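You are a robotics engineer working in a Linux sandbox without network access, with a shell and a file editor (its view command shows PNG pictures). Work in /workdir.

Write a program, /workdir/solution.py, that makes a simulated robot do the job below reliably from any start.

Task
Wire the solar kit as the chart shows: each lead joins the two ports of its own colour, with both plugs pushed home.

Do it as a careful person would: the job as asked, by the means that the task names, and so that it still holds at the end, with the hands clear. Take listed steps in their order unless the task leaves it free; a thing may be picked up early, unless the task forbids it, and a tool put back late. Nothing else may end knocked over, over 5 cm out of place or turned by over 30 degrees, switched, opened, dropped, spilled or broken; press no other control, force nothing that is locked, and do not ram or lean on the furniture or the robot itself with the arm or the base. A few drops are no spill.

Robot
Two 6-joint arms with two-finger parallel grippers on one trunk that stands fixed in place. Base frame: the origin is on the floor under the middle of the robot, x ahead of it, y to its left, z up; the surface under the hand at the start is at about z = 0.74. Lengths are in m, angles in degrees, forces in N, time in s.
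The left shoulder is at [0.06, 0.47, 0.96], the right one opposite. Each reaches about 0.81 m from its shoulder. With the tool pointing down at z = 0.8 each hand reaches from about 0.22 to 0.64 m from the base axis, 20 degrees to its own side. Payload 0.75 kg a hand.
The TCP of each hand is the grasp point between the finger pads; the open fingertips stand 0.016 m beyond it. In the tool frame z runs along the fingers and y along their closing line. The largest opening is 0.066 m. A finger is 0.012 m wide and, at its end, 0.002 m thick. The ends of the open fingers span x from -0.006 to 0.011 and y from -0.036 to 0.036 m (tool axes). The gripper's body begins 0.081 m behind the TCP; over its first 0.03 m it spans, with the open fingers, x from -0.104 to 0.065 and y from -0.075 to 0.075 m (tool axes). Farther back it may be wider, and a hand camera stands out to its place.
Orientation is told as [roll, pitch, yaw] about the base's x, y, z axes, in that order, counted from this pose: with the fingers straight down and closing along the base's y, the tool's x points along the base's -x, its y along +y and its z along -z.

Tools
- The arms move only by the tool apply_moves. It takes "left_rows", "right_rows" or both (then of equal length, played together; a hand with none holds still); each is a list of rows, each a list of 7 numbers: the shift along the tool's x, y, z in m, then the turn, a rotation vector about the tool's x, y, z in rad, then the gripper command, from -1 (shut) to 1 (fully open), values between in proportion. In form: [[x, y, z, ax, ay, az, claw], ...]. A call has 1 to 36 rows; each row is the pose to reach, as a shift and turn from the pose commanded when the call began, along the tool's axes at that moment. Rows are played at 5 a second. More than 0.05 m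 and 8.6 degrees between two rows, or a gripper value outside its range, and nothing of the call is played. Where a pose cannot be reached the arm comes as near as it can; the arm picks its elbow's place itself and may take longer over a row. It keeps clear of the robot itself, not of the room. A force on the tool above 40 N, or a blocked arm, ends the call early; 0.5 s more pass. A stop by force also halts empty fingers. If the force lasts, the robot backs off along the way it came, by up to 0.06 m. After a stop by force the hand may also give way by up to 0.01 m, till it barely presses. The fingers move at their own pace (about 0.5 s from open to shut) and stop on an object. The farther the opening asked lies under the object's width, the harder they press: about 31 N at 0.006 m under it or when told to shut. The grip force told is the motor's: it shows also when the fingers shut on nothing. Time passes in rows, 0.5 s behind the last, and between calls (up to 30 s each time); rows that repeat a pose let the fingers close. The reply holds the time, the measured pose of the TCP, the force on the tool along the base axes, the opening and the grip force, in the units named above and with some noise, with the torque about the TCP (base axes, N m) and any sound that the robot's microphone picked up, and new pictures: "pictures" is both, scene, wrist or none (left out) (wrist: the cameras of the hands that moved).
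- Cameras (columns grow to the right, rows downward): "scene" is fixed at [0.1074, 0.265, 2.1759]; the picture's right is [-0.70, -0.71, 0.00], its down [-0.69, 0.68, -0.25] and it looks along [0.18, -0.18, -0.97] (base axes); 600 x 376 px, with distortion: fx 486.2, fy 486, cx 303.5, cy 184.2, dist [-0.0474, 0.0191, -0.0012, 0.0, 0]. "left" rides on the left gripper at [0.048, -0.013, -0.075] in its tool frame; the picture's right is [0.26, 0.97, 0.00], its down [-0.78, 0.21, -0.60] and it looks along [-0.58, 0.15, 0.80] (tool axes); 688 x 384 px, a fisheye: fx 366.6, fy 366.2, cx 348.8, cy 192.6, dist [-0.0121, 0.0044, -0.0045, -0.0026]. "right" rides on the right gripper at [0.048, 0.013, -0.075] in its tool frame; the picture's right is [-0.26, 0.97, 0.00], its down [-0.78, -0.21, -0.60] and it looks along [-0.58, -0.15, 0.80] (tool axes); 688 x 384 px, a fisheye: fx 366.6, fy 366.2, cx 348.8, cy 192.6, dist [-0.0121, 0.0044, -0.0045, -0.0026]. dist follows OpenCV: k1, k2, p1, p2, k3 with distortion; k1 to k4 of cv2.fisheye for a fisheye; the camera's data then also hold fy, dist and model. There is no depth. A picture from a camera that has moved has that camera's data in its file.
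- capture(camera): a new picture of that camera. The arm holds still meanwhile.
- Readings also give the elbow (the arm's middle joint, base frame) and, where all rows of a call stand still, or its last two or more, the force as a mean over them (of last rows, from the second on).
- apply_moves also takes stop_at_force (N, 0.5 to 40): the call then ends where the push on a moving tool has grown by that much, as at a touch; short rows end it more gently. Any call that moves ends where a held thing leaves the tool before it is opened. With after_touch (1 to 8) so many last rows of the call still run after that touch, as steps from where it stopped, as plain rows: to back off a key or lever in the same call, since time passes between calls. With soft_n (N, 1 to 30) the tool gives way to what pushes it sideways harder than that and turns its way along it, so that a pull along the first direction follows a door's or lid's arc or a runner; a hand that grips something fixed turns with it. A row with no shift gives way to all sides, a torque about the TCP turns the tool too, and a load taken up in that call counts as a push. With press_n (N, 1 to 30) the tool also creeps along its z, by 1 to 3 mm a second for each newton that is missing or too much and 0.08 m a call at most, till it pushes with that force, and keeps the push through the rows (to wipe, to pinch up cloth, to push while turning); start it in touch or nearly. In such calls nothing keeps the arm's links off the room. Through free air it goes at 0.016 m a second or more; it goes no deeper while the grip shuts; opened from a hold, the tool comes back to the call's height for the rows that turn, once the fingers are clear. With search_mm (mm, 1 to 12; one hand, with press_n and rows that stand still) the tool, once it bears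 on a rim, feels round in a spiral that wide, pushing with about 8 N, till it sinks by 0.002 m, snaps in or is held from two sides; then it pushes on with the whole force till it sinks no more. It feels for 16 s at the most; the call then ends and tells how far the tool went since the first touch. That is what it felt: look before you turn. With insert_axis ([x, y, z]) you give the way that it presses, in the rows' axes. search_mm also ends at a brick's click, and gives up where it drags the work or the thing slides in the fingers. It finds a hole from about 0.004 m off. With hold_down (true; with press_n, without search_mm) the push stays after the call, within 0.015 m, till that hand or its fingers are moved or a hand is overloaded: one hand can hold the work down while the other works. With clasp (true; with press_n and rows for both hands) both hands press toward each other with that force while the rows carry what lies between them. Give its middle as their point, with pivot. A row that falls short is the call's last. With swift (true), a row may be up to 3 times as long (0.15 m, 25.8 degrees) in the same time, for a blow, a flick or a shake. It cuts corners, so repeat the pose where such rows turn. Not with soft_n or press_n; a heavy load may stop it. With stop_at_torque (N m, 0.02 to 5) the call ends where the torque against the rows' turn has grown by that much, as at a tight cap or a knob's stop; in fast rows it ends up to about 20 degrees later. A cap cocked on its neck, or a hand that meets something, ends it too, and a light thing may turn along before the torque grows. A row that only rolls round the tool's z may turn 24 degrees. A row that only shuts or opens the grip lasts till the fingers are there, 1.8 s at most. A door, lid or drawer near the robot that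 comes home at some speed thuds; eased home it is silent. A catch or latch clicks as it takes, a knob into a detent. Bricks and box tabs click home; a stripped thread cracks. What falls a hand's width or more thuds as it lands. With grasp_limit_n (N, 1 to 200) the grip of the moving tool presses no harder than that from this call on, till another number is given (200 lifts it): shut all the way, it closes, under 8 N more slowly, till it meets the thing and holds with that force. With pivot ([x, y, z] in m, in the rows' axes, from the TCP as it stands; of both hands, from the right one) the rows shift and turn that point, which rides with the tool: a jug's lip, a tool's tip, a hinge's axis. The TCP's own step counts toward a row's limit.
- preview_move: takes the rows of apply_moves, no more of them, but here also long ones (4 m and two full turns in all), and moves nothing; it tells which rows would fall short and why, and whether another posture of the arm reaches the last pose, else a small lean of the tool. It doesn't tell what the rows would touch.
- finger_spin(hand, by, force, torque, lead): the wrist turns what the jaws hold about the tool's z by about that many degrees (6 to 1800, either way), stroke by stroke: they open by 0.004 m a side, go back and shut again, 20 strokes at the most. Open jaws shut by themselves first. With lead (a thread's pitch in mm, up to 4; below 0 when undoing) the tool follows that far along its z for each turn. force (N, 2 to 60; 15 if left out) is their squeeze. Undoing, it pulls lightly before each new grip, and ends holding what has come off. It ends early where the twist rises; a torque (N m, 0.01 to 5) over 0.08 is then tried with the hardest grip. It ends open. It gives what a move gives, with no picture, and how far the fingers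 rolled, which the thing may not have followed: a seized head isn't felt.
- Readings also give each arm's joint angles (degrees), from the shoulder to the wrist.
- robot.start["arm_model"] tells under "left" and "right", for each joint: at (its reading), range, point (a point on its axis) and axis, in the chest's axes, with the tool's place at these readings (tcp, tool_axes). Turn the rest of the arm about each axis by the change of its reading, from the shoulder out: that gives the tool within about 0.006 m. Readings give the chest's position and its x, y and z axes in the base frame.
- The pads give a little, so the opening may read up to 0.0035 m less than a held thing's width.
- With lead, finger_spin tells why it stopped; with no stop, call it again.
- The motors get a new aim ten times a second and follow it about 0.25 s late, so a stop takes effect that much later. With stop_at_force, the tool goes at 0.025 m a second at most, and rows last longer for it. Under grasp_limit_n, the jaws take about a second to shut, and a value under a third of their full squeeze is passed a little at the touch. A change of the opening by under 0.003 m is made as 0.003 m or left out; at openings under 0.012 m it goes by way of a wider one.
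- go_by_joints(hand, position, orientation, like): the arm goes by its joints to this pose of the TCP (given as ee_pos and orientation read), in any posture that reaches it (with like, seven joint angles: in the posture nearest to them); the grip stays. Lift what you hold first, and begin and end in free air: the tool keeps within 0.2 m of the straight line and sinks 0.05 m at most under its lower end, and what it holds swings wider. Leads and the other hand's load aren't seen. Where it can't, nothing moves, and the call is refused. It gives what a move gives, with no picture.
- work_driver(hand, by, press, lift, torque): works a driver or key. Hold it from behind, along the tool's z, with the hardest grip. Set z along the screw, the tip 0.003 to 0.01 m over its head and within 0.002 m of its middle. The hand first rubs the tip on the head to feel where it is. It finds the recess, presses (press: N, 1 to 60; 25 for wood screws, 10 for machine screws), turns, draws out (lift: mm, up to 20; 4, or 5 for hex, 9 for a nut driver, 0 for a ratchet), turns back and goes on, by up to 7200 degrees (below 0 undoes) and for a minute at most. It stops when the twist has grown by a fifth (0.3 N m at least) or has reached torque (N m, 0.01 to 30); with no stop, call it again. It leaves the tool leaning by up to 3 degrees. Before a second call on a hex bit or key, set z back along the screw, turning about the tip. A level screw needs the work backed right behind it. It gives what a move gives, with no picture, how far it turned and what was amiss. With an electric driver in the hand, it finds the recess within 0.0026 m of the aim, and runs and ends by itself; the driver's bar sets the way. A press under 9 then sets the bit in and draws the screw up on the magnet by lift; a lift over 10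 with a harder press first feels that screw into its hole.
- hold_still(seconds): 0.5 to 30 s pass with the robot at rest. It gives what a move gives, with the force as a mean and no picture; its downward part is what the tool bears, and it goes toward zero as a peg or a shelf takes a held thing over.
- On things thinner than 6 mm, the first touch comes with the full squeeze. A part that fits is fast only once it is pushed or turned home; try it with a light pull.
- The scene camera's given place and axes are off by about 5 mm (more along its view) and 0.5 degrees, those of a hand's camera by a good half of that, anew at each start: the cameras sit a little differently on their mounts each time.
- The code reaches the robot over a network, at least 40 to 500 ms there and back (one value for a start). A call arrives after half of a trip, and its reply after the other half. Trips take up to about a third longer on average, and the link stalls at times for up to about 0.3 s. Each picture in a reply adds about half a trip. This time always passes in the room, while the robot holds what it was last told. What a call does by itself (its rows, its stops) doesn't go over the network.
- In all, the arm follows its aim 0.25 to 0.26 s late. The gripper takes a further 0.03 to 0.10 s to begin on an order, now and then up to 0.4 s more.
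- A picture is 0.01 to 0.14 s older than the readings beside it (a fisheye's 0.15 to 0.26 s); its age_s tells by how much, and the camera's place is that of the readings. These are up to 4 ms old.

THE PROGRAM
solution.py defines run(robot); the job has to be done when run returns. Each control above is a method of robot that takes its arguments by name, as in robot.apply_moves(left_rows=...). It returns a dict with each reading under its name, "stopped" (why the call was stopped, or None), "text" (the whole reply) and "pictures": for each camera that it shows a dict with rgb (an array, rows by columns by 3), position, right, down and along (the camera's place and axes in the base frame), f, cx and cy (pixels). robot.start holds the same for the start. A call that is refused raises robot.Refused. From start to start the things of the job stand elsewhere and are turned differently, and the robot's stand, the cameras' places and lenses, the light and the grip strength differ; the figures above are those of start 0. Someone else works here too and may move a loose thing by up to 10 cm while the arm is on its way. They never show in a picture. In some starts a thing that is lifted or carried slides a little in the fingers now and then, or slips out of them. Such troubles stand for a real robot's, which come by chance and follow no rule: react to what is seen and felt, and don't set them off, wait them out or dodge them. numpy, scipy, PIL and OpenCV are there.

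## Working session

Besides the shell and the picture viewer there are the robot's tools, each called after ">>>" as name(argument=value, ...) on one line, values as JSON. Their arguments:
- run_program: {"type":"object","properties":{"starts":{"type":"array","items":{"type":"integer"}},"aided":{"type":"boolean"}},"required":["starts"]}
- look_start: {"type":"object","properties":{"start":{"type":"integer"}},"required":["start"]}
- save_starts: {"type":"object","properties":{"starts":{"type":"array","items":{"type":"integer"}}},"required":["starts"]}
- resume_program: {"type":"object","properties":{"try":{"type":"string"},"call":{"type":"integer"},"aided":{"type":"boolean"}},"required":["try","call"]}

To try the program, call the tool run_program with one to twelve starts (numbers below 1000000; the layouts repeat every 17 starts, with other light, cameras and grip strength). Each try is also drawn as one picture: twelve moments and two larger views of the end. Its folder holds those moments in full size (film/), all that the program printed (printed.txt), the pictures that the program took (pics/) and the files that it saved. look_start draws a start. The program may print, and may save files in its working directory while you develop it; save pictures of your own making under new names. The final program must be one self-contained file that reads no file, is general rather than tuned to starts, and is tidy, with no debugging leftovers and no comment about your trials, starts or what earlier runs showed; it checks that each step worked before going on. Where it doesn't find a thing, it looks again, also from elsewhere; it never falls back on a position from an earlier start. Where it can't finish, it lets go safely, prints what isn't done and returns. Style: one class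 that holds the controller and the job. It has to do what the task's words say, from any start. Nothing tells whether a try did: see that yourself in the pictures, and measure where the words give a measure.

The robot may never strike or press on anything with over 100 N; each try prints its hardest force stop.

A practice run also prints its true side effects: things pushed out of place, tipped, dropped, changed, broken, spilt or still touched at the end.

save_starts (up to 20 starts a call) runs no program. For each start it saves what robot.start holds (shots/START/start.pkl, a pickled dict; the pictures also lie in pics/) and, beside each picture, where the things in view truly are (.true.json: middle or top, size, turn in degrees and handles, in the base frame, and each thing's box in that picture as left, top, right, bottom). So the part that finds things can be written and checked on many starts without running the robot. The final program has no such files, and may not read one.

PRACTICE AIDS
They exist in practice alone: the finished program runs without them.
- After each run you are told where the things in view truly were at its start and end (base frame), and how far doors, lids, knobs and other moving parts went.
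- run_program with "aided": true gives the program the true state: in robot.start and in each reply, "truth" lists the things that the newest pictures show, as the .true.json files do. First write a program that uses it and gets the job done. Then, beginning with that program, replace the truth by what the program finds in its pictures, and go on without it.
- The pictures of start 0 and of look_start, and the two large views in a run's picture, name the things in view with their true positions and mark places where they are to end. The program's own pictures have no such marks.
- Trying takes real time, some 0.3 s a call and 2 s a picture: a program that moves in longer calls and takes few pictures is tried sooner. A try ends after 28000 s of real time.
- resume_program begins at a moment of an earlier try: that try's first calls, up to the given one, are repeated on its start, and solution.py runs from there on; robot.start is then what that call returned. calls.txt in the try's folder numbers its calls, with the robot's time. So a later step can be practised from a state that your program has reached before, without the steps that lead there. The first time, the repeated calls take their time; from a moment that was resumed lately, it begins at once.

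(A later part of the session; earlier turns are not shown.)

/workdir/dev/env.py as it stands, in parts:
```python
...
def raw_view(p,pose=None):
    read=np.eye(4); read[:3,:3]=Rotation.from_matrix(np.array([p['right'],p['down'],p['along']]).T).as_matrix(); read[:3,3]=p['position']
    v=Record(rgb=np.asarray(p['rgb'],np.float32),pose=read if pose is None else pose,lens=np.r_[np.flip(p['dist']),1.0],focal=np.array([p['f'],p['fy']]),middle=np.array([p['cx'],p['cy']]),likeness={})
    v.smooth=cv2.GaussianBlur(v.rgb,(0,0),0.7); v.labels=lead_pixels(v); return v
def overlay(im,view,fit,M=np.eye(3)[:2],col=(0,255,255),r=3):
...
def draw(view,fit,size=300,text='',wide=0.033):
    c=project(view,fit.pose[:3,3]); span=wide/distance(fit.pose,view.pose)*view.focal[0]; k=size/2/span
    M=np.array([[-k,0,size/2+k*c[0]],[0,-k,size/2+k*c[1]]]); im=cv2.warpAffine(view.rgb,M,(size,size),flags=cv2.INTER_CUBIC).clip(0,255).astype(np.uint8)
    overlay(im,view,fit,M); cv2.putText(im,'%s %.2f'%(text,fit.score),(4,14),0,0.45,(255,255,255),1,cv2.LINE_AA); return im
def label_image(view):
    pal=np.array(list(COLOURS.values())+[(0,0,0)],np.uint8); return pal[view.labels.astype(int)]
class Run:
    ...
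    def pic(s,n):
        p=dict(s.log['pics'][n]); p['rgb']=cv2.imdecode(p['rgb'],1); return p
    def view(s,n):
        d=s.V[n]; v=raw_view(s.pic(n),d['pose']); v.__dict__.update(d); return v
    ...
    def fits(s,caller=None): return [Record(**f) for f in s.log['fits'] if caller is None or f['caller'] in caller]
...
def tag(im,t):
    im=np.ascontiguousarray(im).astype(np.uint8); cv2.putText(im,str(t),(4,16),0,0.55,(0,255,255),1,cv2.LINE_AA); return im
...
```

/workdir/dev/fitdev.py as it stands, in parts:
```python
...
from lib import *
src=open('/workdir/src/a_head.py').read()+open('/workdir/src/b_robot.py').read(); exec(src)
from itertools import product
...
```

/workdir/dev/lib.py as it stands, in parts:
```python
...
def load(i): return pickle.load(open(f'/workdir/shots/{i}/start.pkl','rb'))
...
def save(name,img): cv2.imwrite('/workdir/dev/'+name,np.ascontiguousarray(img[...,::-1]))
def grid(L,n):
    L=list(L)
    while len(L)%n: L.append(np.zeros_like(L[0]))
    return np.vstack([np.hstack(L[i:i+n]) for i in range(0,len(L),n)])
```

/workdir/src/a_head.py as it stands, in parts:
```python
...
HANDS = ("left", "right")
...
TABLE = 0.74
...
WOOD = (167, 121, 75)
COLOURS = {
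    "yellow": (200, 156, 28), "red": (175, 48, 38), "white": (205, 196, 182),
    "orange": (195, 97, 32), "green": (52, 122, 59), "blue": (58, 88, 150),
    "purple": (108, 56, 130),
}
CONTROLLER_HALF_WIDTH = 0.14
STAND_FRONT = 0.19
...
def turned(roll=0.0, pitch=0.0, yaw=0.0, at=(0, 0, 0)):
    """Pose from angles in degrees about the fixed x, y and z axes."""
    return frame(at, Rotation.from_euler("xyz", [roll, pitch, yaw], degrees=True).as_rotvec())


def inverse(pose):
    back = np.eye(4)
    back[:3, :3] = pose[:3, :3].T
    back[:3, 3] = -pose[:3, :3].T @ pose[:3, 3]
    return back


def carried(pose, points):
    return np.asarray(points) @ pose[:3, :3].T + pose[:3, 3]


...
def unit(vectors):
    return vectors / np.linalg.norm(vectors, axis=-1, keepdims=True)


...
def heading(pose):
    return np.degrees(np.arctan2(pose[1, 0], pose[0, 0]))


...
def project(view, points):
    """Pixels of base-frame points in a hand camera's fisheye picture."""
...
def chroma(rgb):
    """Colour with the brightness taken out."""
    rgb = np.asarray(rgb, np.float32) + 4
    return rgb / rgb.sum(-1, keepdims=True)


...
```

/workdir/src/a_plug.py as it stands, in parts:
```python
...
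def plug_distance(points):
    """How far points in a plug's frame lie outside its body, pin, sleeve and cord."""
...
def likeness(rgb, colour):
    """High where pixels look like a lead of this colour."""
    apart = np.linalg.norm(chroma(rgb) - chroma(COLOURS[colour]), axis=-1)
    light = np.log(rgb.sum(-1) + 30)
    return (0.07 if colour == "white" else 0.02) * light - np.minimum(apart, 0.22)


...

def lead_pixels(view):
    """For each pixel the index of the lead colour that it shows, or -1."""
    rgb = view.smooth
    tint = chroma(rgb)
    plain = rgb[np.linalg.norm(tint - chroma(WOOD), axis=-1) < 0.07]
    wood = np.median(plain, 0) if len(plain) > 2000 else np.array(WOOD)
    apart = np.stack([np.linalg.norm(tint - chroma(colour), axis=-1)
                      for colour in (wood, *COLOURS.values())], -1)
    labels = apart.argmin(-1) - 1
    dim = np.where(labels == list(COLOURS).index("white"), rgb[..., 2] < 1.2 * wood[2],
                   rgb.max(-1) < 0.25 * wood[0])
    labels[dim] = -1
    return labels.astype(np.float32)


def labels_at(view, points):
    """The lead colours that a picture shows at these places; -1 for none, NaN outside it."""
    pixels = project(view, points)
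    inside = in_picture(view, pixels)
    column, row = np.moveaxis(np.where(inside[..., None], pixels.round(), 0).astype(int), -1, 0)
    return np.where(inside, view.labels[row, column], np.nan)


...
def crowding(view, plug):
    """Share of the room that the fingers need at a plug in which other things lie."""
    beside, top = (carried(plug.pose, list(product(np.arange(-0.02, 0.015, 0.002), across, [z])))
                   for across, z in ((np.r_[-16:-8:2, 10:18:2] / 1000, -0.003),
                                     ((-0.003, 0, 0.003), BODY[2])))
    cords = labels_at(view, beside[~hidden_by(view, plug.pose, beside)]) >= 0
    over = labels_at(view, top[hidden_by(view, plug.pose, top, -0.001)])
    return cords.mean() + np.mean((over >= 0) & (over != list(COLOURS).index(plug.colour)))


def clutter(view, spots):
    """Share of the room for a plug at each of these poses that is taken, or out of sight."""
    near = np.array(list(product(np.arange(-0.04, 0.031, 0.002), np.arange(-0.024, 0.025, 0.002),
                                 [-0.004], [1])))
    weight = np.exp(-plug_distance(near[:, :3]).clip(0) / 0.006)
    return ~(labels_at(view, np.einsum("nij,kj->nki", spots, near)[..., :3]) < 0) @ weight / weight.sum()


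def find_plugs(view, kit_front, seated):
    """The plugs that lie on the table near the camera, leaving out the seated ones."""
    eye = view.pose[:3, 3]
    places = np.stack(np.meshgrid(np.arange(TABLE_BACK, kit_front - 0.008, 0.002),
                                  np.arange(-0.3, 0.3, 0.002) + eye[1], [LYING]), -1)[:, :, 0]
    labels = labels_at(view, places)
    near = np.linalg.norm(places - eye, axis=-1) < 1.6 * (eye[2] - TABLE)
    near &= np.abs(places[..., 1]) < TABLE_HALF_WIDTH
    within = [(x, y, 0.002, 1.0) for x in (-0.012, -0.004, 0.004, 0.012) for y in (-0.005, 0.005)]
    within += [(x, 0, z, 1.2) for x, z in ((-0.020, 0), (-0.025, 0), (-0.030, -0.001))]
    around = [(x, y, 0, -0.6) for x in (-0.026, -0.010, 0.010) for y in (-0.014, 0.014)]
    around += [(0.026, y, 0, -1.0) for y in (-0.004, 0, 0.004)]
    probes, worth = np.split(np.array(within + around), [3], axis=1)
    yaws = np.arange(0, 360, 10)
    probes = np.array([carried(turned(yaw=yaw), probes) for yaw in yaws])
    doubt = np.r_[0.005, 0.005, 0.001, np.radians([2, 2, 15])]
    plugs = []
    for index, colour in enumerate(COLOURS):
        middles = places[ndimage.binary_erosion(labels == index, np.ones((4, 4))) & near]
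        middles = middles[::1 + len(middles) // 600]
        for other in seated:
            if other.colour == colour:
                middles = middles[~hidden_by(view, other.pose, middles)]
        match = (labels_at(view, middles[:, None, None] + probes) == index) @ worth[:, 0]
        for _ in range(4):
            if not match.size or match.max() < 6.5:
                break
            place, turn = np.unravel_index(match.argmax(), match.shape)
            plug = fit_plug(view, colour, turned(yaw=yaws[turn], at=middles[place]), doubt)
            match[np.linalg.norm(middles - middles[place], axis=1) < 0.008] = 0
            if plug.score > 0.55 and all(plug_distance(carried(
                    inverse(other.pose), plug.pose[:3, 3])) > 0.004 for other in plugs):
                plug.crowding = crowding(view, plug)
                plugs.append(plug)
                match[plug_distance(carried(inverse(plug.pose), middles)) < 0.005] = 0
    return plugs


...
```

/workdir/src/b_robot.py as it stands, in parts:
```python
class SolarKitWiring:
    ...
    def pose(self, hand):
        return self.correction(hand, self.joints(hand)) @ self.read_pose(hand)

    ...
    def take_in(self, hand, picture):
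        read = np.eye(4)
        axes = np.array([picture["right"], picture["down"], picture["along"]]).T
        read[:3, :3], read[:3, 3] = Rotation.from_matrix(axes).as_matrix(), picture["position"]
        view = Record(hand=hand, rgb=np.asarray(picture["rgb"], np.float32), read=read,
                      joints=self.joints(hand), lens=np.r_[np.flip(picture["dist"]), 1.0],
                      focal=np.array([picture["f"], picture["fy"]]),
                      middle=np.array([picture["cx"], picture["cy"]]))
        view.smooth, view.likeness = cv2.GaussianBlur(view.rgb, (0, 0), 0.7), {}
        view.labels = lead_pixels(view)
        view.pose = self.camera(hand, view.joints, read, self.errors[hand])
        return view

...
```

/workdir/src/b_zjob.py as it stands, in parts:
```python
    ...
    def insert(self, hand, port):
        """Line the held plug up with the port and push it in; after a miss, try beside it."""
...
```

```bash
cd /workdir && cat > dev/t.py <<'E'
exec(open('/workdir/dev/env.py').read())
for name in ('013_start3','013_start11'):
    old={}
    for f in sorted(glob.glob(f'/workdir/runs/{name}/ck_*.pkl'),key=lambda f:int(f.split('ck_')[1][:-4]))[:13]:
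        d=pickle.load(open(f,'rb'))
        for h in HANDS:
            l=d['lag'][h]
            if np.abs(l).max()>0 and not np.allclose(l,old.get(h,0)): print(name,f.split('/')[-1],h,(d['goal'][h][:3,3]*1000).round(),(l[:3]*1000).round(1),np.degrees(l[3:]).round(1))
            old[h]=l
E
python dev/t.py; python - <<'E'
import pickle
L=pickle.load(open('/workdir/runs/013_start3/log.pkl','rb'))
for name,k,r in L['calls']:
    if 241<=r['n']<=252 and name=='apply_moves': print(r['n'],len(k['left_rows']),r['left_ee_pos'],r['left_force'],r['left_moment'],r['left_joint angles'])
E
```

```text
013_start3 ck_59.pkl left [482. 104. 837.] [ 1.4  0.6 -2.2] [-0.3 -0.1  0.1]
013_start3 ck_86.pkl left [484. 380. 843.] [ 2.3  4.2 -0.1] [ 0.7 -0.2 -0.1]
013_start3 ck_101.pkl left [484. 380. 836.] [ 1.7  1.3 -1. ] [ 0.1 -0.   0. ]
013_start3 ck_128.pkl right [480. -78. 838.] [0.6 1.8 1.4] [ 0.4 -0.1 -0.1]
013_start3 ck_156.pkl right [ 473. -332.  840.] [-0.1  1.1 -2.2] [0.1 0.2 0.1]
013_start3 ck_170.pkl right [ 475. -332.  836.] [ 2.   2.  -2.1] [ 0.2  0.1 -0.2]
013_start3 ck_197.pkl left [480. 180. 837.] [ 1.  -1.3 -0.5] [-0.5  0.3 -0.1]
013_start3 ck_225.pkl right [478.  13. 834.] [2.3 2.6 1.4] [ 0.6  0.3 -0.1]
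013_start3 ck_266.pkl left [476. 271. 836.] [ 0.5 -1.6 -1.6] [-0.1  0.1 -0.2]
013_start3 ck_282.pkl left [481. 271. 835.] [ 1.5 -0.1 -2.1] [-0.4  0.2  0. ]
013_start3 ck_337.pkl left [485.  68. 843.] [ 1.9 -0.3  0.5] [-0.4  0.2  0.4]
013_start3 ck_365.pkl right [ 468. -181.  840.] [ 0.5  3.4 -0.1] [0.6 0.1 0.1]
013_start11 ck_59.pkl left [478. 373. 836.] [ 2.5  3.6 -1. ] [ 0.5 -0.2  0.3]
013_start11 ck_85.pkl left [479. 105. 837.] [ 1.4  0.1 -1.1] [ 0.1  0.1 -0.2]
013_start11 ck_113.pkl right [479. -78. 839.] [ 1.1  0.5 -1. ] [ 0.2 -0.1 -0.1]
013_start11 ck_140.pkl right [ 476. -344.  835.] [ 3.2 -2.5 -1.1] [-0.6 -0.2 -0.1]
013_start11 ck_155.pkl right [ 475. -341.  834.] [ 1.9 -1.  -2.5] [-0.2  0.1 -0. ]
013_start11 ck_182.pkl left [473. 181. 838.] [ 1.4 -2.4  0.5] [-0.5  0.  -0.2]
013_start11 ck_226.pkl left [482.  32. 836.] [-1.4  3.4 -7.6] [0.9 0.5 0.5]
013_start11 ck_256.pkl left [480. 273. 842.] [ 1.2  1.2 -3.2] [ 0.7 -0.2  0.3]
013_start11 ck_272.pkl left [483. 276. 837.] [ 1.6 -0.2 -2.4] [-0.   0.1  0.4]
013_start11 ck_299.pkl left [489.  69. 837.] [ 4.1  0.1 -1. ] [-0.4  0.   0.7]
241 2 [0.5096, 0.2837, 0.7995] [-7.6, 2.6, 4.8] [0.1, -0.21, 0.31] [32.4, 30.0, 0.0, 119.1, -114.4, 27.3, 140.0]
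242 2 [0.512, 0.2821, 0.8002] [-7.4, 3.0, 3.5] [0.16, -0.25, 0.09] [32.3, 30.3, 0.0, 118.5, -114.1, 27.1, 139.2]
243 2 [0.5173, 0.2846, 0.8027] [-6.4, 3.3, 5.2] [-0.12, 0.17, 0.02] [31.7, 30.3, 0.0, 117.9, -114.4, 26.9, 139.4]
244 3 [0.5177, 0.2842, 0.8022] [-19.2, 4.2, 4.1] [0.19, -0.14, 0.01] [31.7, 30.3, 0.0, 117.5, -112.9, 26.4, 138.0]
245 3 [0.5178, 0.2834, 0.8018] [-26.2, 4.1, 5.7] [0.05, 0.21, 0.33] [31.6, 30.3, 0.0, 117.4, -112.8, 26.1, 138.4]
246 3 [0.5179, 0.2833, 0.8016] [-34.8, 9.2, 5.7] [0.19, 0.14, -0.06] [31.6, 30.4, 0.0, 117.3, -112.3, 26.1, 137.6]
247 6 [0.5184, 0.2832, 0.8012] [-3.5, 0.1, 1.7] [0.05, -0.1, 0.3] [31.6, 30.5, 0.0, 117.2, -112.5, 26.1, 137.7]
248 6 [0.4502, 0.2819, 0.7936] [6.3, -5.0, -8.1] [-0.11, 0.31, -0.01] [38.5, 26.5, 0.0, 129.4, -116.7, 32.5, 149.1]
250 5 [0.4759, 0.281, 0.8053] [-6.0, 3.5, 3.6] [0.05, -0.24, 0.25] [35.6, 26.6, 0.0, 126.0, -118.8, 30.5, 147.9]
251 4 [0.4967, 0.2819, 0.8019] [-7.2, 3.9, 3.7] [0.14, -0.32, 0.08] [33.4, 28.5, 0.0, 121.9, -117.3, 27.9, 143.7]
252 2 [0.5027, 0.2828, 0.7988] [-6.3, 3.0, 5.2] [-0.01, -0.06, 0.2] [32.8, 29.6, 0.0, 120.7, -117.6, 27.9, 143.6]
```

```bash
cd /workdir && cp src/b_zjob.py dev/b_zjob_v3.py && cp src/a_plug.py dev/a_plug_v3.py && python - <<'E'
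import re
s=open('src/a_plug.py').read()
a=s.index('def lead_pixels'); b=s.index('def labels_at')
s=s[:a]+'''def tints(rgb):
    """Redness and blueness, in units of the table's own grain, and brightness."""
    red, green, blue = np.moveaxis(np.log(np.asarray(rgb, np.float32) + 4), -1, 0)
    return np.stack([(red - green) / 0.03, (blue - green) / 0.06, red], -1)


def lead_pixels(rgb):
    """For each pixel the index of the lead colour that it shows; -1 for none, NaN for a finger.

    Light and gloss change the colours, but not the way in which they differ from the table's."""
    coarse = rgb[4::8, 4::8]
    plain = (np.linalg.norm(chroma(coarse) - chroma(WOOD), axis=-1) < 0.08) & (coarse[..., 0] > 50)
    usual = np.median(tints(coarse[plain]), 0) if plain.sum() > 30 else tints(WOOD)
    table = ndimage.median_filter(np.where(plain[..., None], tints(coarse), usual), (11, 11, 1))
    apart = tints(rgb) - cv2.resize(table, rgb.shape[1::-1])
    ways = unit((tints(list(COLOURS.values())) - tints(WOOD))[:, :2])
    strength, light = np.linalg.norm(apart[..., :2], axis=-1), apart[..., 2]
    labels = (apart[..., :2] @ ways.T).argmax(-1)
    white, blue = list(COLOURS).index("white"), list(COLOURS).index("blue")
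    cold = np.isin(labels, (white, blue))
    labels[cold] = np.where(light[cold] > -0.15, white, blue)
    least = np.array(list(LEAST_TINT.values()))[labels] + 10 * np.clip(-light, 0, 0.3)
    dark = rgb.max(-1) < 0.42 * np.exp(usual[2])
    labels = np.where((strength > least) & (rgb.max(-1) > 0.25 * np.exp(usual[2])), labels, -1)
    hidden = ndimage.binary_opening(dark & (labels < 0), np.ones((13, 13)))
    return np.where(hidden, np.nan, labels).astype(np.float32)


'''+s[b:]
open('src/a_plug.py','w').write(s)
s=open('src/a_head.py').read()
s=s.replace('CONTROLLER_HALF_WIDTH =','LEAST_TINT = {"yellow": 5, "red": 11, "white": 6, "orange": 3, "green": 11, "blue": 12, "purple": 7}\nCONTROLLER_HALF_WIDTH =')
open('src/a_head.py','w').write(s)
E
sed -i 's/lead_pixels(view)/lead_pixels(view.smooth)/' src/b_robot.py; sed -i 's/lead_pixels(v)/lead_pixels(v.smooth)/; s/return pal\[view.labels.astype(int)\]/return np.where(np.isnan(view.labels)[...,None],60,pal[np.nan_to_num(view.labels).astype(int)]).astype(np.uint8)/' dev/env.py
cat > dev/t.py <<'E'
exec(open('/workdir/dev/env.py').read())
R=Run('013_start11')
ims=[]
for n in (372,423,553):
    t=time.time(); v=R.view(n); print(time.time()-t); ims+=[tag(label_image(v)[::-1,::-1],n)]
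for i,h in ((4,'right'),(2,'right'),(14,'left')):
    v=raw_view(load(i)['pictures'][h]); ims+=[tag(v.rgb[::-1,::-1],i),tag(label_image(v)[::-1,::-1],i)]
ims.insert(3,ims[0]*0)
save('o.png',cv2.resize(grid(ims,2),None,fx=0.75,fy=0.75,interpolation=cv2.INTER_AREA))
E
python dev/t.py
```

```text
0.10436749458312988
0.08030939102172852
0.0756523609161377
```

View /workdir/dev/o.png

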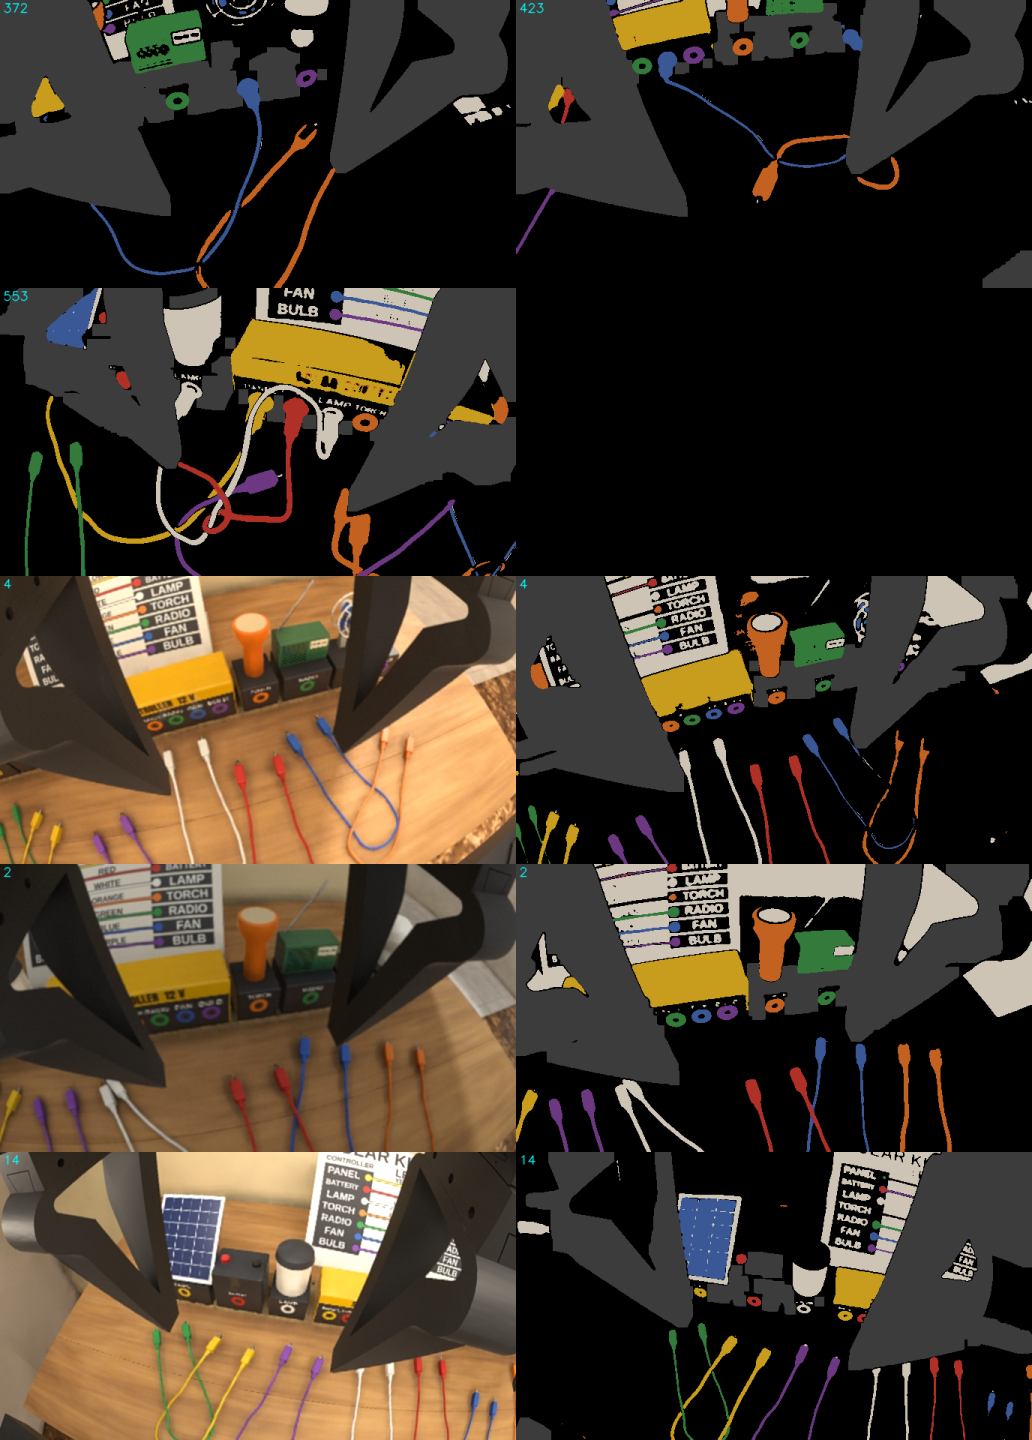

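```bash
cd /workdir && cat > dev/t.py <<'E'
exec(open('/workdir/dev/env.py').read())
R=Run('013_start11')
def crop(v,c,h=36):
    u,w=np.round(project(v,c)).astype(int) if len(c)==3 else c
    s=np.s_[max(w-h,0):w+h,max(u-h,0):u+h]
    t=tints(v.smooth); ref=np.median(t[s].reshape(-1,3),0); d=t[s]-ref
    g=lambda a,k:np.repeat((128+a*k).clip(0,255)[...,None],3,2)
    return [cv2.resize(np.uint8(x),(200,200),interpolation=cv2.INTER_NEAREST) for x in (v.rgb[s],g(d[...,0],15),g(d[...,1],15),g(d[...,2],400),label_image(v)[s],g(likeness(v.smooth,'orange')[s]-np.median(likeness(v.smooth,'orange')[s]),1000))]
ims=crop(R.view(372),(280,199))+crop(R.view(303),(405,152))+crop(raw_view(load(4)['pictures']['right']),(157,165))+crop(R.view(409),R.fits(['pick'])[10].pose[:3,3],60)
save('o.png',grid(ims,6))
E
python dev/t.py
```

```text
(no output)
```

View /workdir/dev/o.png

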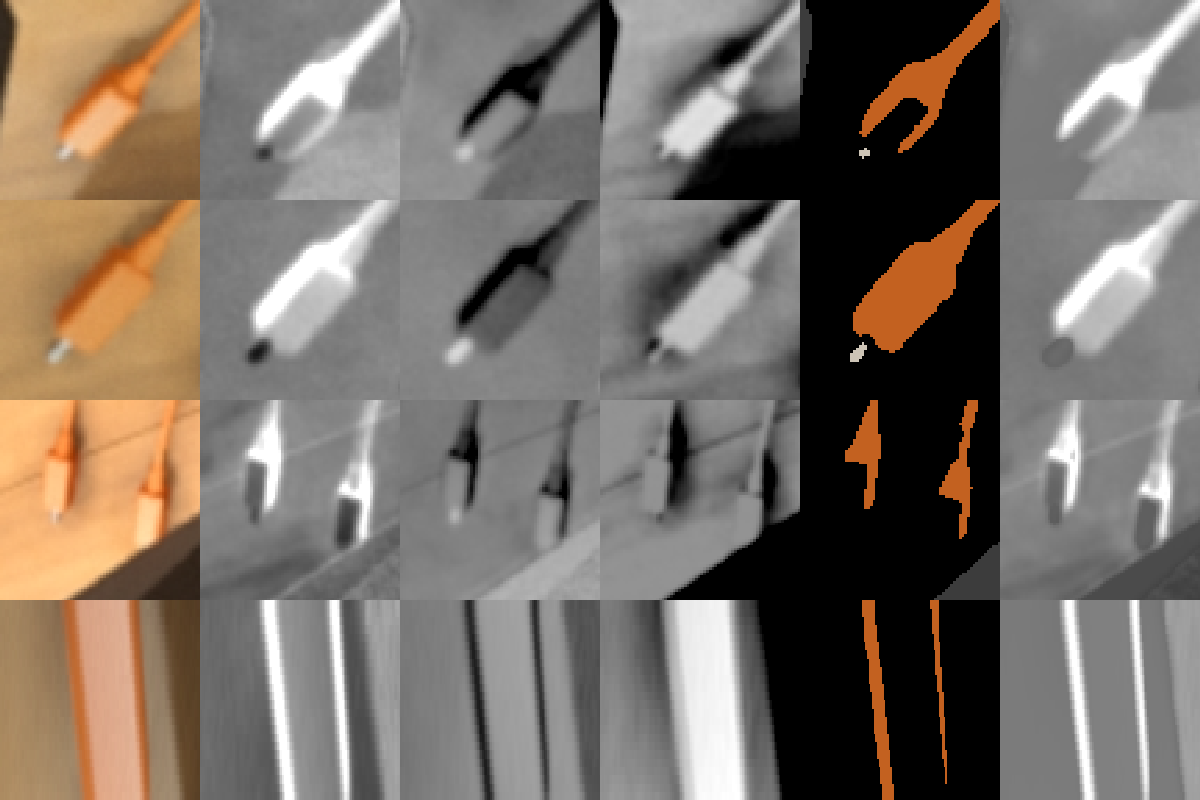

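```bash
cd /workdir && python - <<'E'
s=open('src/a_plug.py').read()
a=s.index('def lead_pixels'); b=s.index('def labels_at')
s=s[:a]+'''def lead_pixels(rgb):
    """For each pixel the index of the lead colour that it shows; -1 for none, NaN for a finger.

    Light changes the colours, but hardly the way in which they differ from the table's."""
    coarse = rgb[4::8, 4::8]
    plain = (np.linalg.norm(chroma(coarse) - chroma(WOOD), axis=-1) < 0.08) & (coarse[..., 0] > 50)
    usual = np.median(tints(coarse[plain]), 0) if plain.sum() > 30 else tints(WOOD)
    table = ndimage.median_filter(np.where(plain[..., None], tints(coarse), usual), (11, 11, 1))
    apart = tints(rgb) - cv2.resize(table, rgb.shape[1::-1])
    tint, light, level = apart[..., :2], apart[..., 2], rgb.max(-1) / np.exp(usual[2])
    labels = (tint @ unit((tints(list(COLOURS.values())) - tints(WOOD))[:, :2]).T).argmax(-1)
    cold = np.isin(labels, (LABEL["white"], LABEL["blue"]))
    labels[cold] = np.where(light[cold] > -0.15, LABEL["white"], LABEL["blue"])
    least = np.array([LEAST_TINT[colour] for colour in COLOURS])[labels] - 10 * light.clip(-0.3, 0)
    labels[(np.linalg.norm(tint, axis=-1) < least) | (level < 0.25)] = -1
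    # In glare, only the rim of an orange plug differs from the wood.
    rimmed = cv2.morphologyEx(np.uint8(labels == LABEL["orange"]), cv2.MORPH_CLOSE,
                              cv2.getStructuringElement(cv2.MORPH_ELLIPSE, (29, 29)))
    labels[(rimmed > 0) & (labels < 0) & (light > 0.04)] = LABEL["orange"]
    hidden = ndimage.binary_opening((level < 0.42) & (labels < 0), np.ones((13, 13)))
    return np.where(hidden, np.nan, labels).astype(np.float32)


'''+s[b:]
s=s.replace("(over != list(COLOURS).index(plug.colour))","(over != LABEL[plug.colour])")
s=s.replace("around += [(0.026, y, 0, -1.0) for y in (-0.004, 0, 0.004)]","around += [(0.026, y, 0, -0.8) for y in (-0.007, -0.003, 0, 0.003, 0.007)]")
s=s.replace('''    for index, colour in enumerate(COLOURS):
        middles = places[ndimage.binary_erosion(labels == index, np.ones((4, 4))) & near]
        middles = middles[::1 + len(middles) // 600]''','''    for colour, label in LABEL.items():
        middles = places[(ndimage.uniform_filter(1.0 * (labels == label), 7) > 0.55) & near]
        middles = middles[::1 + len(middles) // 800]''')
s=s.replace('''        match = (labels_at(view, middles[:, None, None] + probes) == index) @ worth[:, 0]
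''','''        shown = labels_at(view, middles[:, None, None] + probes)
        match = np.where(np.isnan(shown), 0.3, shown == label) @ worth[:, 0]
''')
open('src/a_plug.py','w').write(s)
s=open('src/a_head.py').read()
s=s.replace('LEAST_TINT = {"yellow": 5, "red": 11, "white": 6, "orange": 3, "green": 11, "blue": 12, "purple": 7}','LABEL = {colour: index for index, colour in enumerate(COLOURS)}\nLEAST_TINT = {"yellow": 6, "red": 11, "white": 6, "orange": 3, "green": 11, "blue": 12, "purple": 7}')
open('src/a_head.py','w').write(s)
E
cat > dev/scans.py <<'E'
exec(open('/workdir/dev/env.py').read())
bad=[];good=0;miss=0;T0=time.time();N=0
for name in sys.argv[1:]:
    R=Run(name)
    for n,d in R.V.items():
        if d['caller']!='scan': continue
        v=R.view(n); T=[t for t in R.pic(n)['truth'] if t['name'].endswith('plug')]; N+=1
        P=find_plugs(v,d['face'][0,3],[Record(colour=c,pose=p) for c,p in d['seated']])
        for p in P:
            same=[t for t in T if t['name']==p.colour+' plug']
            near=[t for t in same if np.linalg.norm(t['centre']-p.pose[:3,3])<0.014]
            ok=near and abs((near[0]['yaw']+90-heading(p.pose)+180)%360-180)<15
            if ok or (len(same)<2 and not near and p.score>0.8): good+=1
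            else: bad.append(draw(v,p,170,'%s:%d %s'%(name[-2:],n,'?' if len(same)<2 and not near else 'BAD'),0.04))
        for t in T:
            c=np.array(t['centre']); pose=turned(yaw=t['yaw']+90,at=c)
            if c[2]<0.765 and np.linalg.norm(c-v.pose[:3,3])<1.5*(v.pose[2,3]-TABLE) and not np.isnan(labels_at(v,carried(pose,[(x,y,0) for x in(-0.025,0,0.02) for y in(-0.01,0.01)]))).any():
                if not any(t['name']==p.colour+' plug' and np.linalg.norm(c-p.pose[:3,3])<0.014 for p in P): miss+=1; bad.append(draw(v,Record(pose=pose,score=0),170,'%s:%d MISS'%(name[-2:],n),0.04))
print('good',good,'missed',miss,'other',len(bad)-miss,'s/scan',(time.time()-T0)/N)
if bad: save('o.png',grid(bad[::1+len(bad)//55],9))
E
python dev/scans.py 013_start3 013_start11
```

```text
good 247 missed 3 other 67 s/scan 0.19578868974515093
```

View /workdir/dev/o.png

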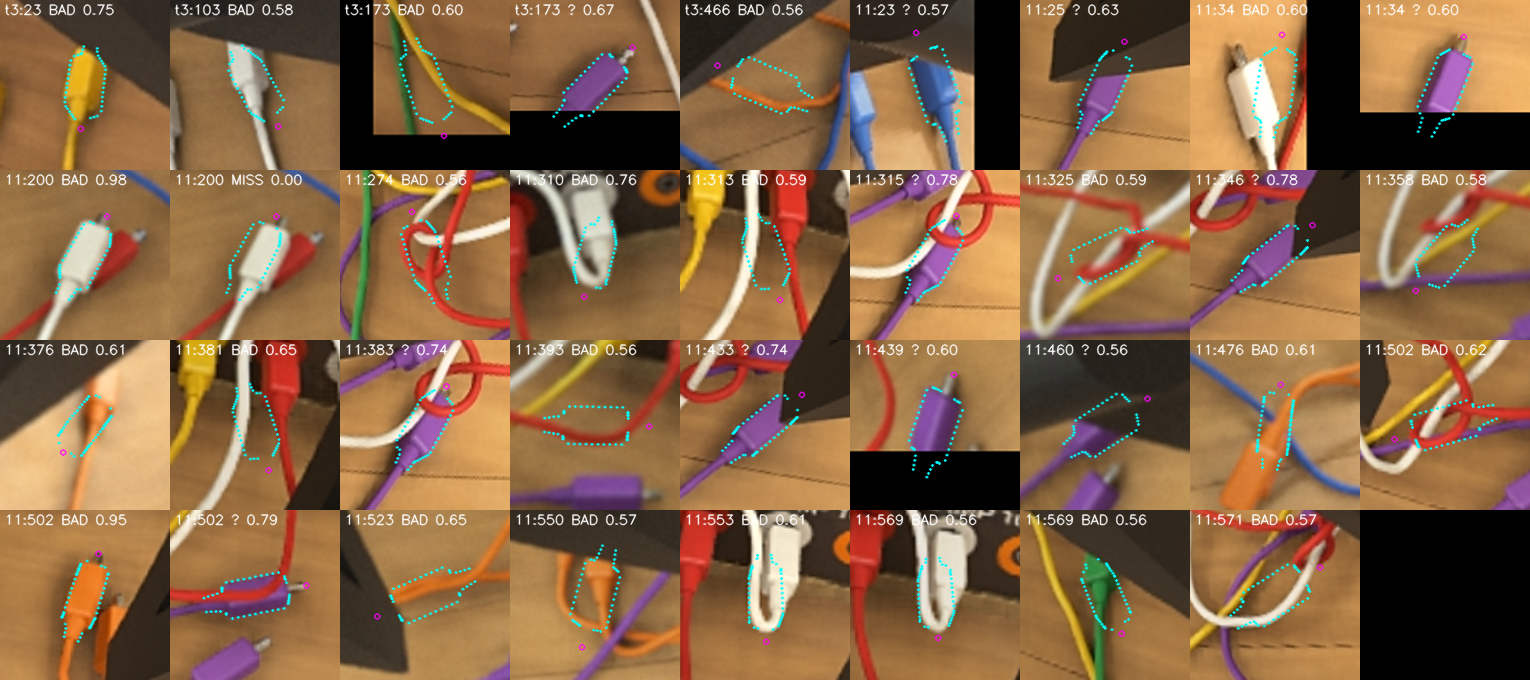

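```bash
cd /workdir && python - <<'E'
s=open('src/a_plug.py').read()
s=s.replace('''def clutter(view, spots):''','''def is_solid(view, plug):
    """Whether a fitted outline is all in sight and filled with its colour, but for cords on it."""
    body = list(product(np.arange(-0.013, 0.013, 0.001), (-0.004, -0.002, 0, 0.002, 0.004), [0.005]))
    sleeve = [(x, 0, 0) for x in np.arange(-0.026, -0.014, 0.001)]
    shown = labels_at(view, carried(plug.pose, body + sleeve))
    return (np.mean(shown == LABEL[plug.colour]) > 0.55 and np.mean(shown < 0) < 0.13
            and np.mean(np.isnan(shown)) < 0.03)


def clutter(view, spots):''')
s=s.replace('''            if plug.score > 0.55 and all(plug_distance(carried(
                    inverse(other.pose), plug.pose[:3, 3])) > 0.004 for other in plugs):''','''            if plug.score > 0.55 and is_solid(view, plug) and all(
                    plug_distance(carried(inverse(other.pose), plug.pose[:3, 3])) > 0.004
                    for other in plugs if other.colour == colour):''')
open('src/a_plug.py','w').write(s)
E
python dev/scans.py 013_start3 013_start11
```

```text
good 222 missed 7 other 29 s/scan 0.18497217573770663
```

View /workdir/dev/o.png

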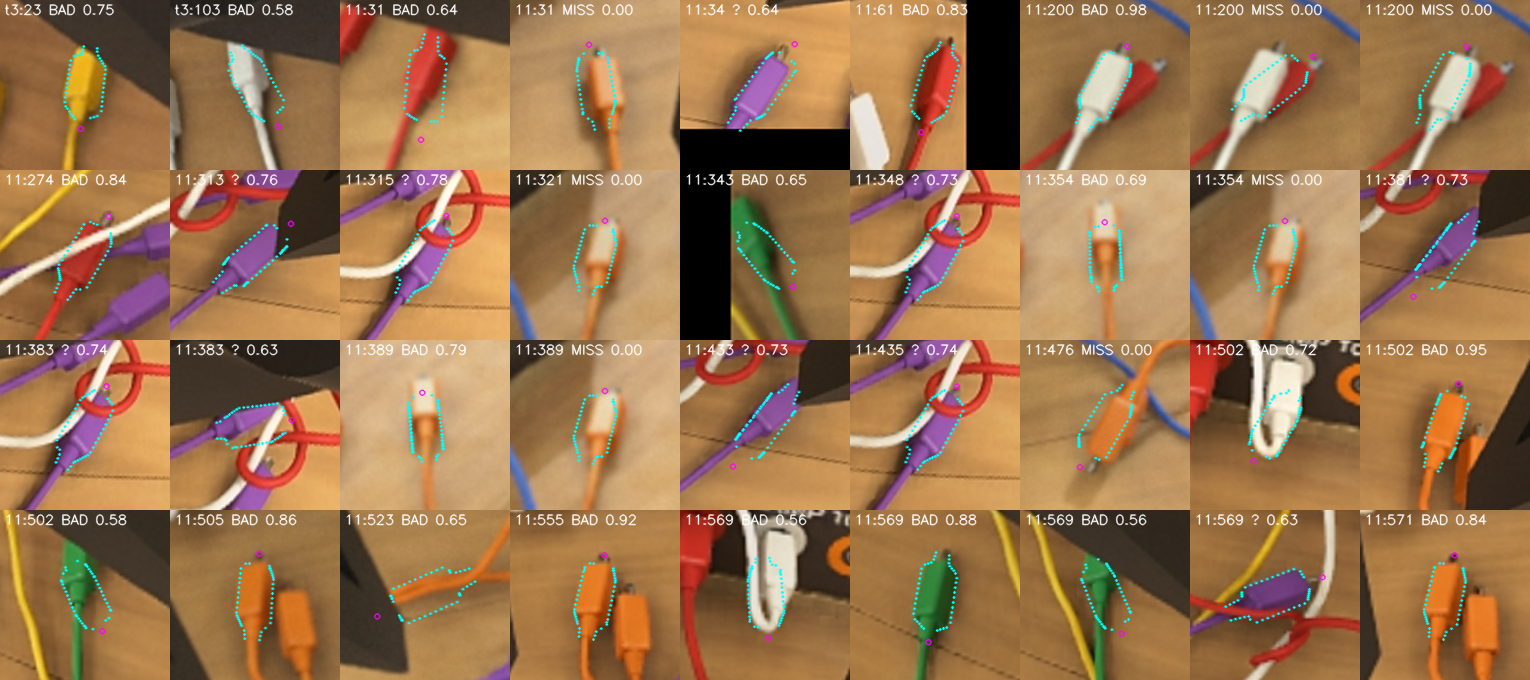

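```bash
cd /workdir && python - <<'E'
s=open('src/a_plug.py').read()
s=s.replace('''    within += [(x, 0, z, 1.2) for x, z in ((-0.020, 0), (-0.025, 0), (-0.030, -0.001))]''','''    within += [(x, 0, -0.001, 0.9) for x in (-0.020, -0.025, -0.030, -0.036)]''')
s=s.replace('''    around += [(0.026, y, 0, -0.8) for y in (-0.007, -0.003, 0, 0.003, 0.007)]''','''    around += [(x, y, 0, -0.45) for x in (0.026, 0.034) for y in (-0.007, -0.003, 0, 0.003, 0.007)]''')
s=s.replace("< 1.6 * (eye[2] - TABLE)","< 1.45 * (eye[2] - TABLE)").replace("np.mean(shown < 0) < 0.13","np.mean(shown < 0) < 0.15").replace("match.max() < 6.5","match.max() < 7")
s=s.replace("plug.crowding = crowding(view, plug)","plug.crowding, plug.eye = crowding(view, plug), eye")
open('src/a_plug.py','w').write(s)
E
sed -i 's/<1.5\*(v.pose/<1.4*(v.pose/' dev/scans.py; python dev/scans.py 013_start3 013_start11
```

```text
good 209 missed 4 other 21 s/scan 0.17442502432722387
```

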